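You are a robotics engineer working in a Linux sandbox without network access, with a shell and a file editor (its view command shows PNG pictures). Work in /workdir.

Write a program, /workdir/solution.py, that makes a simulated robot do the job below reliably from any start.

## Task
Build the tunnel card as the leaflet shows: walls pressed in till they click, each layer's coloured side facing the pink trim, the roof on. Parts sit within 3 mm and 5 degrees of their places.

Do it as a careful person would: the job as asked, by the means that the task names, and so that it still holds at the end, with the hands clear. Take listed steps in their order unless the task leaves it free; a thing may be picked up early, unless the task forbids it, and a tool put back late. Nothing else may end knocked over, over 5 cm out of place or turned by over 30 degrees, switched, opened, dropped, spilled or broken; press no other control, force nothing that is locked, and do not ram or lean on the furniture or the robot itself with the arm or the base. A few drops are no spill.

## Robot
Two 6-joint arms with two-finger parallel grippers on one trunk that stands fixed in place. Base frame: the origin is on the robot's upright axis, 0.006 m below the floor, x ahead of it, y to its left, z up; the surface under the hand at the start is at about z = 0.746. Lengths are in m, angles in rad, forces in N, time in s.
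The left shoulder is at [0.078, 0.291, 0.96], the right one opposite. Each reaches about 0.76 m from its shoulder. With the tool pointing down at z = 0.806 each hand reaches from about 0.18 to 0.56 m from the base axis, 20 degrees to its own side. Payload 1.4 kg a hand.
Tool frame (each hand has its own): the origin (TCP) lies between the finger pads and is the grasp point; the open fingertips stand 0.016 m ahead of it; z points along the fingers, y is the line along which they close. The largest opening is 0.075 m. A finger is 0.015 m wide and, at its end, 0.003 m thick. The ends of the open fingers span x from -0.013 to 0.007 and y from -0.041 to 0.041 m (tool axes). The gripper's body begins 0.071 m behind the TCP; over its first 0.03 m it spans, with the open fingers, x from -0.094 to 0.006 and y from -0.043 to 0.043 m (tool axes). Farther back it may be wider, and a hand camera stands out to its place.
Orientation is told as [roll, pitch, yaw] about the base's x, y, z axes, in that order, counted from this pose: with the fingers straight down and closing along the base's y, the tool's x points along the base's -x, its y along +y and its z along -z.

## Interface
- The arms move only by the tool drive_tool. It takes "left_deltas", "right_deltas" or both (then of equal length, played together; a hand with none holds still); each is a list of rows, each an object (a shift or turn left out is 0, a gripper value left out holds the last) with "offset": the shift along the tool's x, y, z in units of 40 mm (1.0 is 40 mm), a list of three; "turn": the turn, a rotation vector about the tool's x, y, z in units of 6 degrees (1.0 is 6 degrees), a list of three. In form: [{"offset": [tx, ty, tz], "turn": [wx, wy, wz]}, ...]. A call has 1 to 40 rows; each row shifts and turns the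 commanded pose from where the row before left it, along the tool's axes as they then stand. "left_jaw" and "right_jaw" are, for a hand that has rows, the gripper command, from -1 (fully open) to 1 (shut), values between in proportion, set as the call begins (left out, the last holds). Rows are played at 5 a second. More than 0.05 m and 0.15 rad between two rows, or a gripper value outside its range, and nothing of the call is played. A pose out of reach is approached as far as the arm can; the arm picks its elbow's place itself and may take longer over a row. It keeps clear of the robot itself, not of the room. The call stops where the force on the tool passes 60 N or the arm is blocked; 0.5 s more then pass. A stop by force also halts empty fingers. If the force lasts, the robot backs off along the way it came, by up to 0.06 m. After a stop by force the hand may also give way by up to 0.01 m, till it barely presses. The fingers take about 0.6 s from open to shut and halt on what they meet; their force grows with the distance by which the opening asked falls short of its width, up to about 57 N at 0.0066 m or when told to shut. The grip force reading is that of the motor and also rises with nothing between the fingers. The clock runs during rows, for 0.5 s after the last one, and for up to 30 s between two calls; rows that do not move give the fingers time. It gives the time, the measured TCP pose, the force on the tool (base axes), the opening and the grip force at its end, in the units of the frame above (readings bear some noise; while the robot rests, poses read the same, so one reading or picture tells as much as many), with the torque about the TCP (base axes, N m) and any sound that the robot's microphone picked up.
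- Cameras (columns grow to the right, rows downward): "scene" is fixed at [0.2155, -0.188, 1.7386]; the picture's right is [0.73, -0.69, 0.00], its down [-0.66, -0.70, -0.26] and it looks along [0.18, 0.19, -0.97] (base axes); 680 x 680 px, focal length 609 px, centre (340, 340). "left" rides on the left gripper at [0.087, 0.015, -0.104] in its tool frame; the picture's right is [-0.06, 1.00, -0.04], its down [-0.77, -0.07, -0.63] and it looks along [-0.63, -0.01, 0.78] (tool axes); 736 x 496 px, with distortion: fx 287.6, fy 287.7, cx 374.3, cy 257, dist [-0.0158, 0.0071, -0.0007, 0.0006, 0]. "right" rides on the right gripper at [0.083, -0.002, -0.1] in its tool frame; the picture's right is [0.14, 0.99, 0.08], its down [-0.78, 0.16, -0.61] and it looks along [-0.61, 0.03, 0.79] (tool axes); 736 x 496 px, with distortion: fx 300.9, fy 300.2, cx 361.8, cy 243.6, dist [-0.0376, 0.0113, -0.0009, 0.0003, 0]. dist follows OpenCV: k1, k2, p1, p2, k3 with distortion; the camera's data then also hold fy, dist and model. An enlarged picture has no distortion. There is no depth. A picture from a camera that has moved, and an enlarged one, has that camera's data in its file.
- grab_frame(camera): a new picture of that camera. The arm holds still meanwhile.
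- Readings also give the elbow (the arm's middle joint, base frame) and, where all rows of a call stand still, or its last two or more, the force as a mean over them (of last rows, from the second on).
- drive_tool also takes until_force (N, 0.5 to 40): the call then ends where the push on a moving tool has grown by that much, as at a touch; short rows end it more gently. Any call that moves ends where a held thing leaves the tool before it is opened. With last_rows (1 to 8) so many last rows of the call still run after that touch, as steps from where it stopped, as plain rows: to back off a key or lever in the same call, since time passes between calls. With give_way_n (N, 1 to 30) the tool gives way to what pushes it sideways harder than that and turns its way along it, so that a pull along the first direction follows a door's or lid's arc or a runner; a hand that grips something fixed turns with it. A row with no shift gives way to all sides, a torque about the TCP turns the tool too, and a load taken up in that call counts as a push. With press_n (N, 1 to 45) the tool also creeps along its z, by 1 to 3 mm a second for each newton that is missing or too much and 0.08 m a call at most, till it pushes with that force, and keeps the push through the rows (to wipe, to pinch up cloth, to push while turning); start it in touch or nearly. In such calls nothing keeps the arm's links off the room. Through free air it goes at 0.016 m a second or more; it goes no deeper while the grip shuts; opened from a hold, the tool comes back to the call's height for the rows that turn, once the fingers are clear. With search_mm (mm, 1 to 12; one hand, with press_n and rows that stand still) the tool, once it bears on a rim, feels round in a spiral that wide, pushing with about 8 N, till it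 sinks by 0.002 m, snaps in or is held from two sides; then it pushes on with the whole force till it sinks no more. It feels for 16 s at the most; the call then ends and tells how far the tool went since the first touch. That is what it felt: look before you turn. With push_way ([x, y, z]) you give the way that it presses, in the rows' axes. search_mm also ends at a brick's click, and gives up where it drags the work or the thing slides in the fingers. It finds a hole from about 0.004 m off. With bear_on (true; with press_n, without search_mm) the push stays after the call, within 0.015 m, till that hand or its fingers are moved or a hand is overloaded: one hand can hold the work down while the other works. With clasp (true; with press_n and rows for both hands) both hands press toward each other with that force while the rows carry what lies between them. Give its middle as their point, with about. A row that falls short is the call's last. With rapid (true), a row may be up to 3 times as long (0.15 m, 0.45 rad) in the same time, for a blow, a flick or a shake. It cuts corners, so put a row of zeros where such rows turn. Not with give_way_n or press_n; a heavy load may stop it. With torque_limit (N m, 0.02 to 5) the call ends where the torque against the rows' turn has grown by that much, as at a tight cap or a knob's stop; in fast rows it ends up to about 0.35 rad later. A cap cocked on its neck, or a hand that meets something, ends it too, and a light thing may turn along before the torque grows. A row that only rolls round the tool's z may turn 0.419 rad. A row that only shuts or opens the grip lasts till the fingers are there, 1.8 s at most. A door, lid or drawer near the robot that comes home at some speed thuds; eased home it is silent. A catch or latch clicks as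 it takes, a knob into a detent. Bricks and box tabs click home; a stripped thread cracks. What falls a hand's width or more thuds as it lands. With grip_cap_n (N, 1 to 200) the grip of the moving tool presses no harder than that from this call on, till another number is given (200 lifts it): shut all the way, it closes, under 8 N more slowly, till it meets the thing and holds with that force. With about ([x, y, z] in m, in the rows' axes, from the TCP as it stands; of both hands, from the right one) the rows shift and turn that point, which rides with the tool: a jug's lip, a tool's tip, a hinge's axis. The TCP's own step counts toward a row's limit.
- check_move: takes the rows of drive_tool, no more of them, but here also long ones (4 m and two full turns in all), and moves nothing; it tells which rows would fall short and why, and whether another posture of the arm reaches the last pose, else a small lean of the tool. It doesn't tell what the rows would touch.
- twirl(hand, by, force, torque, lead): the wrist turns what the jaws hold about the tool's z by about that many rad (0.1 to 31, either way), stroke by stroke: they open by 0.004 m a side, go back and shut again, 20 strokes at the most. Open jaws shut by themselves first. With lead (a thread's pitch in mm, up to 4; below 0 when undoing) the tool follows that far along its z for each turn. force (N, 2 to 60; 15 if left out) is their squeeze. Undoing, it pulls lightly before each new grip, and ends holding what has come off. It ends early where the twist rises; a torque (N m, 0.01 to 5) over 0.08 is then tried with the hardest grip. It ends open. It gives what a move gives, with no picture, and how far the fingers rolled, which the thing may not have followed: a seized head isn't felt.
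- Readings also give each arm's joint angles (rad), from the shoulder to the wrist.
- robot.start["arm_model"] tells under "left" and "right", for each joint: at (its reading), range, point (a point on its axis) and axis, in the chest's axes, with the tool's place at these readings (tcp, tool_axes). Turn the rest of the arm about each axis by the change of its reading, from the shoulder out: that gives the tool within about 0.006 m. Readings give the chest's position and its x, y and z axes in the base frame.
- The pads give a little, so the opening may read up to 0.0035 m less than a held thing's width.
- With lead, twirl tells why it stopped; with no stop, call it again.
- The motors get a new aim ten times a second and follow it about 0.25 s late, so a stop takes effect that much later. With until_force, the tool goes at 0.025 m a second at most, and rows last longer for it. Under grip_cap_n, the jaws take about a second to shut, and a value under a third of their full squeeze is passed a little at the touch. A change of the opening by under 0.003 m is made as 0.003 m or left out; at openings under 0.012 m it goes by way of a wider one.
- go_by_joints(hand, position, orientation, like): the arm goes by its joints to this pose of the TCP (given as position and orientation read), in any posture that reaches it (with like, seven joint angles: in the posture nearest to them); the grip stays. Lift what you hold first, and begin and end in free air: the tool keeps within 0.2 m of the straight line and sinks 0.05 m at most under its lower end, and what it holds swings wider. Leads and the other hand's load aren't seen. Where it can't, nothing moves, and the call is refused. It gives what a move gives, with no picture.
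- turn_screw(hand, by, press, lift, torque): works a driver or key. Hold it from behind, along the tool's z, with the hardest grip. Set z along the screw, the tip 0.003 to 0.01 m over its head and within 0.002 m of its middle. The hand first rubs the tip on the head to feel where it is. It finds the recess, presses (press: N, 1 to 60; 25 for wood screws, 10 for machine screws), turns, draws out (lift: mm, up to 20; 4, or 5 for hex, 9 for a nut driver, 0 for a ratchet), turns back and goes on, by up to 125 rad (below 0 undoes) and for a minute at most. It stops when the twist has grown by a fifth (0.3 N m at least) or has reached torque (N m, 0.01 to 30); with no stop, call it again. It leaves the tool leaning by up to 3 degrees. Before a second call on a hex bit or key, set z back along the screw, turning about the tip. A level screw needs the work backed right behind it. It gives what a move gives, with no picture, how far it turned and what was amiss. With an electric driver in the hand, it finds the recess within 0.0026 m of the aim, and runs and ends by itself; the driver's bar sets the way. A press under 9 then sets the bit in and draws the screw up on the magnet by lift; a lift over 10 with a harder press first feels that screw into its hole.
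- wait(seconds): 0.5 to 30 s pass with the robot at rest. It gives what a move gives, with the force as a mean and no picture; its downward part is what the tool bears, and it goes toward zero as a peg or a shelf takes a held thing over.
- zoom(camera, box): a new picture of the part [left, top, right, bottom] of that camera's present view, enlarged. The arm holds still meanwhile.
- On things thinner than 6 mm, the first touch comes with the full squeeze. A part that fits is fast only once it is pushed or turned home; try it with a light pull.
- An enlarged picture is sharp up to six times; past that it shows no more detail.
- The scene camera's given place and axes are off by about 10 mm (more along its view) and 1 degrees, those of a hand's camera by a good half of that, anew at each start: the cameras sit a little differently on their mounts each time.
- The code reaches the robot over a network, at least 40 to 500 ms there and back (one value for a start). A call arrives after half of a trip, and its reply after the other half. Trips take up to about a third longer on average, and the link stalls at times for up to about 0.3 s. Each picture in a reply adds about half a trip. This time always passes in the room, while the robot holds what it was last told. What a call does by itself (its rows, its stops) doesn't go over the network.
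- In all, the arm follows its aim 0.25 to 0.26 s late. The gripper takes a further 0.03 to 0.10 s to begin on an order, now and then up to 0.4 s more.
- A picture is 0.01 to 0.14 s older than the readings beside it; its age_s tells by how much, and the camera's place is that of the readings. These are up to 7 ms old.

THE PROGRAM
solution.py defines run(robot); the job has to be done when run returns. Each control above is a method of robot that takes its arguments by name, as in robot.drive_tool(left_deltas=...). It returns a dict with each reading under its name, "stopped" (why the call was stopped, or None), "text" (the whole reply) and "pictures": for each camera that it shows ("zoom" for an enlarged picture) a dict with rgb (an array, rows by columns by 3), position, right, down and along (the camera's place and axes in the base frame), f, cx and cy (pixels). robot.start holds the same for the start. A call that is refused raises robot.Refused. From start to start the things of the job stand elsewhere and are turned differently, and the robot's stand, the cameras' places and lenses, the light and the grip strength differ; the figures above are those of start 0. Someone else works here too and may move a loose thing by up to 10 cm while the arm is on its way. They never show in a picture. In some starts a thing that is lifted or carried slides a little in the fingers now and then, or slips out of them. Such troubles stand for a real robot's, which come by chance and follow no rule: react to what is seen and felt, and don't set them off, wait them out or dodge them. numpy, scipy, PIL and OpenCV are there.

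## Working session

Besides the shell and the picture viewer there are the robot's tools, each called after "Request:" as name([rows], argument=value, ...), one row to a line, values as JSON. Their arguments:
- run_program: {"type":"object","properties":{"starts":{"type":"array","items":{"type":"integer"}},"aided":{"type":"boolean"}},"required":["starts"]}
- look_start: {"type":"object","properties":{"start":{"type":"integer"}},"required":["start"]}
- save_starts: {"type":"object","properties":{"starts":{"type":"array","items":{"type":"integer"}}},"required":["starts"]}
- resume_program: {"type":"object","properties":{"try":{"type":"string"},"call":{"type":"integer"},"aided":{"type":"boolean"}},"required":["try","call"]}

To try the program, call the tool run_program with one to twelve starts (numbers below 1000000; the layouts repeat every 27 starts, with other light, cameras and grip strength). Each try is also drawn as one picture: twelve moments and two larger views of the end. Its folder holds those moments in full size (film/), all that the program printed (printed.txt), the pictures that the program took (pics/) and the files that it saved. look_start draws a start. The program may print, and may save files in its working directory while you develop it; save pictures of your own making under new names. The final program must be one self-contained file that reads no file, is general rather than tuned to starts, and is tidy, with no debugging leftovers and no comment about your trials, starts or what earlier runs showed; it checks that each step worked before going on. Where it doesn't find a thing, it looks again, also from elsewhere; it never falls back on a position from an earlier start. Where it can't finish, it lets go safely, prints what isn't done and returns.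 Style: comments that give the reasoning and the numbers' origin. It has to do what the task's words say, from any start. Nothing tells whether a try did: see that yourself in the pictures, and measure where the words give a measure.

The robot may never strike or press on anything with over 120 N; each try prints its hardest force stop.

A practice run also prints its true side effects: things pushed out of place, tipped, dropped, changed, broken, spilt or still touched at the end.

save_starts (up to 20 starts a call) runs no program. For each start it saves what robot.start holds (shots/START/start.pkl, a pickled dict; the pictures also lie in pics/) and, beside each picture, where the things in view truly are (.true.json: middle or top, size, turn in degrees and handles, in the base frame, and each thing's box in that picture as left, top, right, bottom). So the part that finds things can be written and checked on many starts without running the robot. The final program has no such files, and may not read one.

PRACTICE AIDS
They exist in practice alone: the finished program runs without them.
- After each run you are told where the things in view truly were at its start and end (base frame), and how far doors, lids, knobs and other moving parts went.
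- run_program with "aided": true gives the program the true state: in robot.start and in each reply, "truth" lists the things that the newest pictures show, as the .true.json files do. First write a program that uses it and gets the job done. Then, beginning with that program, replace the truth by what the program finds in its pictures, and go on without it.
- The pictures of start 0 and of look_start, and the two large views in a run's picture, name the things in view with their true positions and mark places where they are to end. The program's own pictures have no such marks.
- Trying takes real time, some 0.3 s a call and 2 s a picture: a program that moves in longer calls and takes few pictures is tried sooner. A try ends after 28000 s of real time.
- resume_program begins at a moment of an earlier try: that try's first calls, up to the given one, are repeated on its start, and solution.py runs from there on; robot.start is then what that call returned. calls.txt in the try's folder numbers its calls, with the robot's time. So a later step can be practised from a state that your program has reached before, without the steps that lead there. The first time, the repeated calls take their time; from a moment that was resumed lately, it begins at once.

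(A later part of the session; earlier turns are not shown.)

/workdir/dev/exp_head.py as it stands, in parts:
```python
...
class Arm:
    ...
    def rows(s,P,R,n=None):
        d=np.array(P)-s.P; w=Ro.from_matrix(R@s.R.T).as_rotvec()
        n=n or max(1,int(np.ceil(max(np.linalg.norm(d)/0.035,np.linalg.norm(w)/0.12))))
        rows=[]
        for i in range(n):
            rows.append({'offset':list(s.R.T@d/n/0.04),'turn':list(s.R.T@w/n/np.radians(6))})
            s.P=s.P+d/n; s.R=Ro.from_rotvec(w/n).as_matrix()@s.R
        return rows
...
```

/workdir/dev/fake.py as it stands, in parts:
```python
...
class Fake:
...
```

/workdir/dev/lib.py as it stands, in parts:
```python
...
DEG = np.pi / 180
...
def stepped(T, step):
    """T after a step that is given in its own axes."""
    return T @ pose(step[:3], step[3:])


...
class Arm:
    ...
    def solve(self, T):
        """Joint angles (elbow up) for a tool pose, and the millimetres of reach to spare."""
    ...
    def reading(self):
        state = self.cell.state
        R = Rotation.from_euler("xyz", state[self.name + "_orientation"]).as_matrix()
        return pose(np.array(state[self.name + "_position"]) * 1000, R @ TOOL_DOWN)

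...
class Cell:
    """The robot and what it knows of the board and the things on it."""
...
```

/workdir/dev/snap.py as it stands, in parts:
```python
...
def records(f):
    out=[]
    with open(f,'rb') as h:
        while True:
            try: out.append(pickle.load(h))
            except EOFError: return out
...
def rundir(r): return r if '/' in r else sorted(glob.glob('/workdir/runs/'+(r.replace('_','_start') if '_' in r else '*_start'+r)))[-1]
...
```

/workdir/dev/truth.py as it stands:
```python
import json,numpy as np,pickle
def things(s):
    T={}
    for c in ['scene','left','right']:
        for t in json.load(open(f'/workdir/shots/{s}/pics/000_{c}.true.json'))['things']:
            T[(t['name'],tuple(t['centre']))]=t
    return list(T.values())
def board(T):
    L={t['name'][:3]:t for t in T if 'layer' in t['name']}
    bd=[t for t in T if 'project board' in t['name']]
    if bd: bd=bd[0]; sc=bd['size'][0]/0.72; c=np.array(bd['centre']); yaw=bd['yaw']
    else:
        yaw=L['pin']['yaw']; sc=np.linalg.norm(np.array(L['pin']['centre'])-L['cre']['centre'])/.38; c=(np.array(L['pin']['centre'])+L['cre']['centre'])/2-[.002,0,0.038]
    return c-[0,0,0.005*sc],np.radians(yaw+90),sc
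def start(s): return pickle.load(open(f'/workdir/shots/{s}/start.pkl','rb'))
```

View /workdir/start0/pics/000_scene.png

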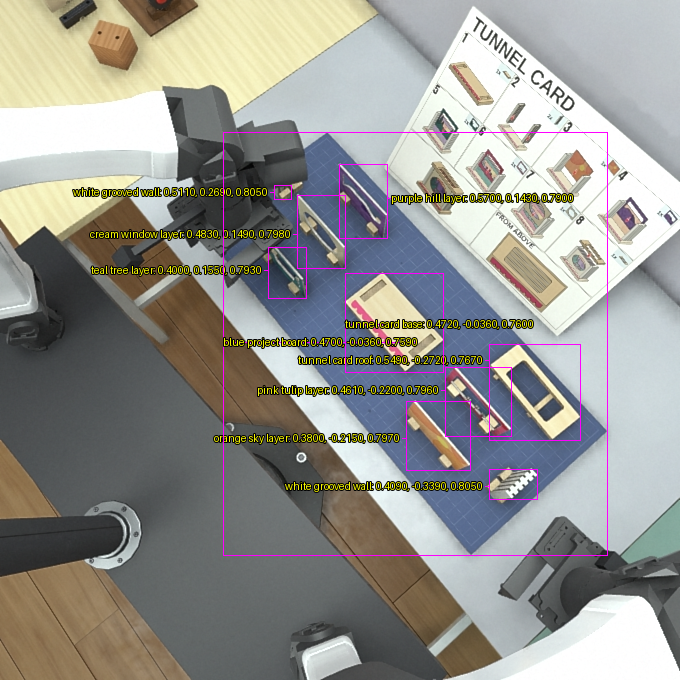

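```bash
cd /workdir && ls runs | tail -5; grep -v -E "travel|hunt|glance|locate" runs/013_start0/log.txt | sed -n 12,200p | cut -c1-230 | awk 'NR<75'
```

```text
011_start1
012_start0
012_start1
013_start0
013_start1
48 77s   peck 6.8 [ 2.75  1.49  6.84  0.22 -0.29  0.14] [-3.3, 2.1, -2.2]
49 81s   peck 4.0 [ 1.85  0.8   3.36  0.22 -0.3   0.08] [5.5, -3.0, 0.4]
50 82s   peck 4.0 [ 0.09  1.01  1.87 -0.12 -0.01  0.06] [6.8, -4.8, -0.1]
51 83s   peck 4.0 [ 0.01  0.81  1.66 -0.12 -0.01  0.06] [2.1, -1.2, 0.2]
52 84s   peck 4.0 [ 0.01  0.81  1.66 -0.12 -0.01  0.06] [3.0, -1.9, -0.6]
53 85s   peck 4.0 [-0.85 -0.85  1.85 -0.06 -0.01 -0.09] [3.4, -2.0, -0.8]
54 86s   peck 4.0 [ 0.09 -0.49  2.43 -0.17 -0.13 -0.07] [-1.3, 1.6, -2.1]
55 88s   peck 2.4 [ 0.84 -1.15  2.69 -0.16 -0.24 -0.02] [-6.4, 5.0, -0.9]
56 89s   peck 0.8 [ 1.02 -0.82  1.68 -0.23 -0.12 -0.09] [0.5, -0.4, 1.3]
57 90s   peck -0.8 [0.47 0.21 0.07 0.11 0.15 0.25] [-8.4, 5.7, -1.4]
58 91s   peck -2.4 [-1.28 -0.18 -3.48  0.27  0.27  0.12] [6.1, -3.7, 0.1]
59 92s   peck -4.0 [-0.98 -0.16 -3.99  0.27  0.27  0.12] [-0.6, 0.4, 0.4]
59 92s IN left wall 0
60 93s   press 4 [-1.03 -0.48  1.1   0.22  0.15  0.1 ] [8.0, -5.4, 4.0]
61 94s   TEXT ['heard: snap'] None
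61 94s   press 8 [-1.28 -0.46 -0.76  0.23  0.04  0.1 ] [3.3, -2.2, 4.9]
66 100s PLACED left wall 0.834 [-0.03  0.15  0.15  0.16 -0.01  0.06] base [ 0.5   1.   -0.14 -0.   -0.09  0.01]
66 100s plan right wall 3.085 right (-2 0 86|t5 to-0) skew [0. 0. 0.]
72 113s closed 10.9 [-0.09 -0.74  1.59 -0.03  0.15  0.1 ]
80 125s watch right wall 0.873 [-2.71 -0.43 25.27 -0.21  0.04  0.05] slid [ 0.11  0.34  0.5   0.14 -0.02 -0.26] base [ 0.31  1.01 -0.19 -0.02 -0.08  0.03]
85 129s watch right wall 0.871 [-0.01  1.   15.56 -0.05 -0.32  0.06] slid [-0.02 -0.09 -0.   -0.05  0.01  0.  ] base [ 0.32  1.01 -0.23 -0.03 -0.09  0.02]
85 129s   peck 7.6 [ 0.03  0.99  7.56 -0.05 -0.32  0.06] [0.2, 0.0, 2.1]
86 132s   peck 4.0 [ 0.55 -0.64  4.3  -0.04 -0.2  -0.17] [-0.6, -0.3, 1.8]
87 133s   peck 2.4 [ 0.54 -0.8   2.49  0.03  0.02 -0.23] [-2.3, -1.0, 1.1]
88 134s   peck 2.4 [-0.26  0.05  1.78 -0.09 -0.03 -0.07] [2.7, 1.6, 0.0]
89 135s   peck 0.8 [-0.05 -0.03  0.13 -0.09 -0.03 -0.07] [-6.9, -2.3, -0.7]
90 136s   peck -0.8 [-0.32  0.07 -1.08 -0.08  0.09 -0.07] [-6.0, -3.2, -0.6]
91 137s   peck -2.4 [-0.2  -0.12 -2.82 -0.08  0.09 -0.07] [2.2, 1.6, 1.0]
92 138s   peck -4.0 [-0.   -0.15 -4.28  0.03  0.02 -0.06] [2.8, 1.0, 1.5]
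92 138s IN right wall 0
93 140s   press 4 [ 0.1  -0.15  1.06  0.03  0.02 -0.06] [4.6, 1.5, 5.3]
94 141s   press 8 [-0.73  0.09  0.24  0.04  0.02  0.05] [-5.7, -1.9, 5.1]
95 142s   TEXT ['heard: snap'] None
95 142s   press 12 [-0.84 -0.08 -1.32  0.14 -0.09  0.07] [6.1, 3.0, 12.4]
100 148s PLACED right wall 0.872 [-0.09 -0.02  0.12  0.01  0.01 -0.02] base [ 0.35  0.48 -0.21 -0.04 -0.09  0.02]
100 148s plan orange layer 4.459 right (0 0 81|t38 to90) skew [0. 0. 0.]
105 161s closed 2.4 [ 0.58  0.44  1.39 -0.33 -0.14 -0.23]
113 171s watch orange layer 0.952 [  1.8    2.05 117.47   0.52  -0.55   0.13] slid [ 0.17  1.17  0.12  0.14 -0.28 -0.3 ] base [ 0.23  0.44 -0.22 -0.04 -0.06  0.07]
118 175s watch orange layer 0.85 [-1.37 -0.61 97.24 -0.18 -0.21 -0.01] slid [ 0.51 -0.25 -0.13 -0.13 -0.65  0.18] base [ 0.22  0.59 -0.19 -0.03 -0.03  0.07]
118 175s   peck 0.2 [-1.37 -0.61  0.24 -0.18 -0.21 -0.01] [6.2, 2.4, 1.0]
119 178s   peck -1.4 [-0.36 -0.4  -0.41 -0.01 -0.35 -0.01] [8.3, 2.3, 2.3]
120 179s   peck -3.0 [ 0.02 -0.87 -0.73 -0.13 -0.39 -0.15] [0.7, -0.3, 1.6]
121 180s   peck -4.6 [ 0.11 -0.35 -1.4  -0.23 -0.12  0.01] [-10.3, -4.9, -1.2]
122 181s   peck 6.4 [ 0.53 -0.63  6.39 -0.22 -0.12  0.  ] [-6.9, -3.1, -1.7]
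123 182s   peck 4.0 [ 0.25 -0.44  5.47 -0.22 -0.07  0.04] [-0.7, -0.6, 1.4]
124 184s   peck 2.4 [-0.88 -2.11  0.32 -0.38  0.29 -0.13] [8.1, 2.0, 0.7]
125 185s   peck 0.8 [-0.29 -0.73 -0.13 -0.27  0.1  -0.05] [3.2, 0.9, 0.1]
126 186s   peck -0.8 [ 0.81 -0.83 -0.81 -0.24 -0.17 -0.2 ] [6.0, 1.0, 3.2]
127 187s   peck -2.4 [ 2.3   0.41 -2.14  0.15 -0.53 -0.1 ] [6.9, 1.8, 4.0]
128 188s   peck -4.0 [ 4.22  0.96 -3.17  0.26 -0.84 -0.12] [8.8, 2.5, 4.3]
129 189s   peck -5.6 [ 4.53  1.11 -4.75  0.36 -0.93 -0.2 ] [6.4, 0.6, 5.1]
129 189s IN orange layer 1
130 193s   TEXT ['stops so far: 1, the hardest at 66 N', 'stopped in row 16 (right hand): the force on the tool passed its limit at 66 N (the readings are from after the stop); the commanded pose is now the measured one'] stopped 
130 193s Traceback (most recent call last):
  File "solution.py", line 1396, in run
    build(cell)
    ~~~~~^^^^^^
  File "solution.py", line 1387, in build
    put_in(cell, arm)
    ~~~~~~^^^^^^^^^^^
  File "solution.py", line 1368, in put_in
    arm.move(shifted(cell.seat(part), height * UP) @ inverse(arm.grip), pace=5)
    ~~~~~~~~^^^^^^^^^^^^^^^^^^^^^^^^^^^^^^^^^^^^^^^^^^^^^^^^^^^^^^^^^^^^^^^^^^^
  File "solution.py", line 692, in move
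    raise Trouble(f"the {self.name} arm was stopped: {stopped}")
<run_path>.Trouble: the right arm was stopped: stopped in row 16 (right hand): the force on the tool passed its limit at 66 N (the readings are from after the stop); the commanded pose is now the measured one
```

```bash
cd /workdir/dev && cat plot.py | head -30 && cat > lag.py <<'E'
from snap import *
from lib import *
import truth
from fake import Fake
run=rundir(sys.argv[1]); C=records(run+'/calls.pkl'); n=int(sys.argv[1].split('_')[1]); st=truth.start(n)
cell=Cell(Fake(st))
for arm in cell.arms:
    cell.state=st; cmd=arm.reading(); qp=arm.solve(cmd)[0]; qcp=qp; rows=[]
    for c in C:
        if c[1]!='drive_tool' or arm.name+'_deltas' not in c[2]: continue
        for r in c[2][arm.name+'_deltas']: cmd=stepped(cmd,np.r_[np.array(r.get('offset',(0,0,0)))*40,np.array(r.get('turn',(0,0,0)))*6*DEG])
        cell.state=c[3]; q=arm.solve(arm.reading())[0]; qc=arm.solve(cmd)[0]
        rows.append((c[0],(qc-qcp)*1000,(q-qp)*1000,(qc-q)*1000)); qp,qcp=q,qc
    if arm.name==sys.argv[2]:
        for r in rows[int(sys.argv[3]):int(sys.argv[4])]: print(r[0],' | '.join('%6.1f %6.1f %5.1f'%(r[1][j],r[2][j],r[3][j]) for j in range(5)))
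E
OMP_NUM_THREADS=1 python3 lag.py 013_1 right 8 60
```

```text
import cv2,numpy as np
COL=[(200,0,0),(0,0,220),(0,150,0),(0,160,200),(180,0,180),(100,100,100),(200,160,0)]
def plot(panels,out='/workdir/m.png',W=1300,H=150,x=None):
    ims=[]
    for title,series in panels:
        im=np.full((H,W,3),255,np.uint8)
        al=np.concatenate([np.asarray(s,float).ravel() for s in series]); lo,hi=np.nanmin(al),np.nanmax(al)
        if hi-lo<1e-9: hi=lo+1
        Y=lambda v:int(H-8-(v-lo)/(hi-lo)*(H-16))
        step=10**np.floor(np.log10((hi-lo)/2)); 
        if (hi-lo)/step>10: step*=5
        elif (hi-lo)/step>6: step*=2
        for v in np.arange(np.ceil(lo/step)*step,hi,step):
            cv2.line(im,(50,Y(v)),(W,Y(v)),(225,225,225),1); cv2.putText(im,'%g'%round(v,6),(2,Y(v)+4),0,0.38,(0,0,0),1)
        for k,s in enumerate(series):
            xs=np.arange(len(s)) if x is None else np.asarray(x)
            X=50+(xs-xs[0])/(xs[-1]-xs[0])*(W-55)
            pts=[(int(a),Y(b)) for a,b in zip(X,s) if np.isfinite(b)]
            cv2.polylines(im,[np.array(pts)],False,COL[k%7],1,cv2.LINE_AA)
            for p in pts: cv2.circle(im,p,1,COL[k%7],-1)
        cv2.putText(im,title,(55,14),0,0.5,(0,0,0),1); im[-1]=0; ims.append(im)
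    cv2.imwrite(out,np.vstack(ims))
35  555.4  556.2   2.1 |  518.2  523.6  -5.3 |  112.9  102.0   8.6 | -1130.5 -1113.9 -13.4 | -260.5 -252.3  -5.3
62 -555.5 -549.7  -3.7 |   68.1   66.8  -3.9 | -268.3 -270.2  10.5 |  760.1  751.8  -5.0 |  335.9  326.7   3.8
64   -5.4  -11.9   2.8 |   99.8   97.4  -1.6 |  110.7  117.8   3.3 | -199.4 -202.6  -1.9 |   14.1   13.9   4.0
65    5.7    4.5   4.0 |    1.0    0.6  -1.1 |   -5.3   -1.3  -0.7 |    3.0   -2.1   3.3 |    0.2    2.2   2.0
66    2.1    0.3   5.8 |    0.6    0.9  -1.4 |   -4.3   -1.4  -3.6 |    4.7    0.3   7.7 |   -1.6   -2.0   2.5
67    1.9    1.7   5.9 |   -0.1   -1.6   0.1 |   -3.2   -0.6  -6.1 |    4.5    0.2  12.0 |    0.0    0.3   2.2
68    0.0    4.4   1.5 |    0.0    3.4  -3.4 |    0.0  -11.6   5.5 |    0.0   10.6   1.4 |    0.0    4.7  -2.5
69   -4.2   -6.2   3.6 |  -45.3  -39.3  -9.3 |  -32.7  -31.0   3.8 |   79.0   79.1   1.3 |   -5.0   -3.5  -4.0
70  522.2  524.3   1.4 |  479.2  479.1  -9.3 | -840.7 -864.3  27.4 |  359.1  381.9 -21.5 |   38.6   30.3   4.2
77   -1.9   -1.3   0.8 |    4.3   -4.5  -0.4 |   59.9   93.3  -6.0 |  -57.9  -83.2   3.8 |    6.2    4.7   5.7
82   -1.2    1.0  -1.4 |    8.9    4.5   4.0 |  -10.4  -13.2  -3.1 |    0.6    2.1   2.4 |    1.9    4.4   3.2
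83   -1.9   -1.3  -2.0 |    3.6    7.0   0.5 |   -6.2   -8.2  -1.2 |    6.5    4.8   4.1 |   -1.2    0.0   2.0
84   -1.0   -1.7  -1.2 |    0.8    0.1   1.3 |    4.8    4.9  -1.3 |   -4.4   -1.4   1.1 |   -1.2   -0.0   0.8
85    0.1    1.0  -2.1 |    1.5    0.6   2.2 |    3.5    3.0  -0.8 |   -5.1   -2.4  -1.7 |   -0.3    1.7  -1.2
86   -0.1   -0.3  -1.9 |    1.6    1.2   2.6 |    3.3    2.0   0.5 |   -5.3   -6.6  -0.4 |   -0.7   -1.4  -0.6
87   -0.1   -0.7  -1.3 |    1.6    1.7   2.4 |    3.3    1.5   2.3 |   -4.7   -1.0  -4.0 |   -0.4   -0.4  -0.6
88    0.0    0.3  -1.5 |    3.9    3.6   2.8 |    8.3    8.8   1.8 |  -12.0  -12.3  -3.7 |    0.0    0.0  -0.6
89    0.0    0.2  -1.6 |    4.1    1.2   5.8 |    8.0    1.5   8.3 |  -11.9   -2.7 -12.9 |    0.0    0.0  -0.6
90    0.0    1.0  -2.6 |    4.3    0.4   9.7 |    7.6    4.5  11.5 |  -11.7   -4.9 -19.8 |    0.0    0.1  -0.6
91   -0.1   -0.6  -2.1 |   -8.5   -1.6   2.8 |  -15.6   -2.7  -1.4 |   24.3    3.1   1.4 |   -0.0   -1.8   1.1
92    0.0    0.9  -3.0 |    0.0   -0.3   3.1 |    0.0   -1.4  -0.0 |    0.0    1.8  -0.4 |    0.0    0.1   1.1
93    2.6    0.4  -0.8 |  -46.3  -46.3   3.1 | -146.2 -129.4 -16.8 |  193.0  178.4  14.2 |    0.2    0.4   0.8
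97 -394.1 -395.2   0.3 | -651.5 -644.3  -4.1 | 1108.6 1084.0   7.8 | -465.6 -454.9   3.4 | -709.5 -703.5  -5.2
99   61.6   60.5   1.5 |  115.0  112.6  -1.7 |  112.6  114.6   5.8 | -271.6 -258.6  -9.6 |   -0.6   -2.2  -3.7
100   -0.2    2.3  -1.0 |    2.1   -1.8   2.2 |   -2.3    2.6   1.0 |   -8.5  -10.7  -7.5 |    1.5   -0.4  -1.8
101   -2.0   -1.5  -1.6 |    3.5    5.3   0.3 |   -4.3   -1.9  -1.5 |    0.0   -6.3  -1.2 |    1.7    0.4  -0.5
102    0.0   -1.3  -0.3 |    0.0    4.5  -4.1 |    0.0   -7.6   6.1 |    0.0    4.2  -5.4 |    0.0   -0.2  -0.4
103   -0.1   -0.6   0.2 |  -61.9  -60.4  -5.6 |  -33.0  -25.9  -1.0 |   95.8   87.3   3.1 |    1.8    1.5   0.0
104  337.7  336.2   1.7 |  408.9  406.7  -3.4 | -1018.8 -1028.2   8.4 |  325.2  334.6  -6.3 |  112.3  104.6   7.7
111   -0.9    1.1  -0.3 |    0.9    1.4  -4.0 |   51.6   47.9  12.2 |  -42.4  -40.4  -8.3 |    1.8    4.7   4.8
116    0.4   -0.6   0.6 |   -0.2   -1.6  -2.6 |    7.8   18.4   1.6 |   -7.8  -11.1  -5.0 |   -4.0   -0.4   1.1
117    0.8   -1.3   2.7 |    1.3    1.2  -2.6 |   -0.3   -6.3   7.6 |   -5.1    1.0 -11.0 |   -3.8   -3.1   0.4
118    1.7    2.6   1.8 |    0.1   -1.5  -0.9 |    0.5    2.2   5.8 |   -1.8   -1.6 -11.2 |   -1.6    0.6  -1.7
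119   -0.1    2.1  -0.5 |    1.6    5.4  -4.7 |    3.9    3.7   6.0 |   -6.2  -10.4  -7.0 |   -2.0   -1.6  -2.2
120   -0.4   -1.2   0.3 |   -0.0   -0.7  -4.0 |    6.2    8.3   4.0 |   -6.0   -5.3  -7.7 |   -0.3    0.9  -3.3
121   -0.2   -0.2   0.4 |    0.3   -0.6  -3.1 |    5.8   10.0  -0.3 |   -6.4  -10.2  -3.8 |   -0.4   -2.0  -1.8
122    0.5    2.0  -1.1 |   91.2   87.0   1.0 |  207.6  201.2   6.1 | -300.8 -294.4 -10.2 |    0.3    3.2  -4.6
123    0.0    1.7  -2.8 |    0.0    2.1  -1.0 |    0.0   -2.3   8.5 |    0.0   -0.1 -10.1 |    0.0    0.3  -4.9
124  -33.7  -32.5  -3.9 |  -98.3  -91.9  -7.5 |  -45.6  -38.2   1.1 |  164.1  150.3   3.6 |  -12.9   -6.8 -11.0
127 -507.0 -519.9   9.0 | -908.4 -912.3  -3.5 |  601.2  600.4   1.9 |  542.3  546.7  -0.8 |  475.2  457.0   7.2
136  422.8  433.3  -1.4 |  337.1  327.1   6.4 |  -81.3  -75.0  -4.4 | -644.7 -638.4  -7.0 | -293.2 -277.7  -8.3
163 -402.3 -402.2  -1.5 | -328.0 -310.8 -10.7 |   86.8   75.1   7.3 |  627.0  614.2   5.7 |  294.7  284.3   2.1
171  406.9  403.6   1.8 |  170.0  163.7  -4.4 |  209.4  207.5   9.3 | -902.8 -883.4 -13.7 | -312.9 -308.7  -2.1
195 -245.3 -243.3  -0.2 |  487.0  482.4   0.2 | -440.6 -436.5   5.2 |  511.7  502.8  -4.7 | -113.7 -121.8   6.0
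197   32.2   32.3  -0.3 |  106.4  104.4   2.1 |   81.2   88.4  -2.0 | -199.7 -202.2  -2.2 |   14.7   12.1   8.6
198    0.6    3.8  -3.4 |    0.5    1.6   1.0 |   -4.6   -6.7   0.2 |    1.5   -0.1  -0.6 |    2.1   10.7   0.1
199    0.0   -2.1  -1.4 |    0.0    0.1   0.9 |    0.0    6.4  -6.2 |    0.0   -6.0   5.4 |    0.0   -2.2   2.3
200   -1.0    1.9  -4.3 |  -43.1  -36.7  -5.4 |  -42.9  -46.0  -3.1 |   87.5   82.8  10.2 |   -5.8   -0.0  -3.5
201  396.0  392.2  -0.5 |  157.8  148.8   3.5 | -644.1 -644.1  -3.1 |  277.4  286.1   1.5 |  102.3   97.4   1.4
208    3.5    4.3  -1.2 |    5.9   10.8  -1.4 |   44.8   37.6   4.0 |  -43.1  -35.3  -6.3 |    1.3    1.9   0.8
213    0.6    0.4  -1.0 |   -4.2    0.7  -6.4 |   14.1   17.2   0.9 |  -15.4  -21.6  -0.0 |    0.1    0.5   0.5
214    0.3    0.3  -1.0 |   -4.1   -1.2  -9.3 |   13.5    4.3  10.1 |  -12.3   -3.5  -8.8 |   -0.2   -2.3   2.6
```

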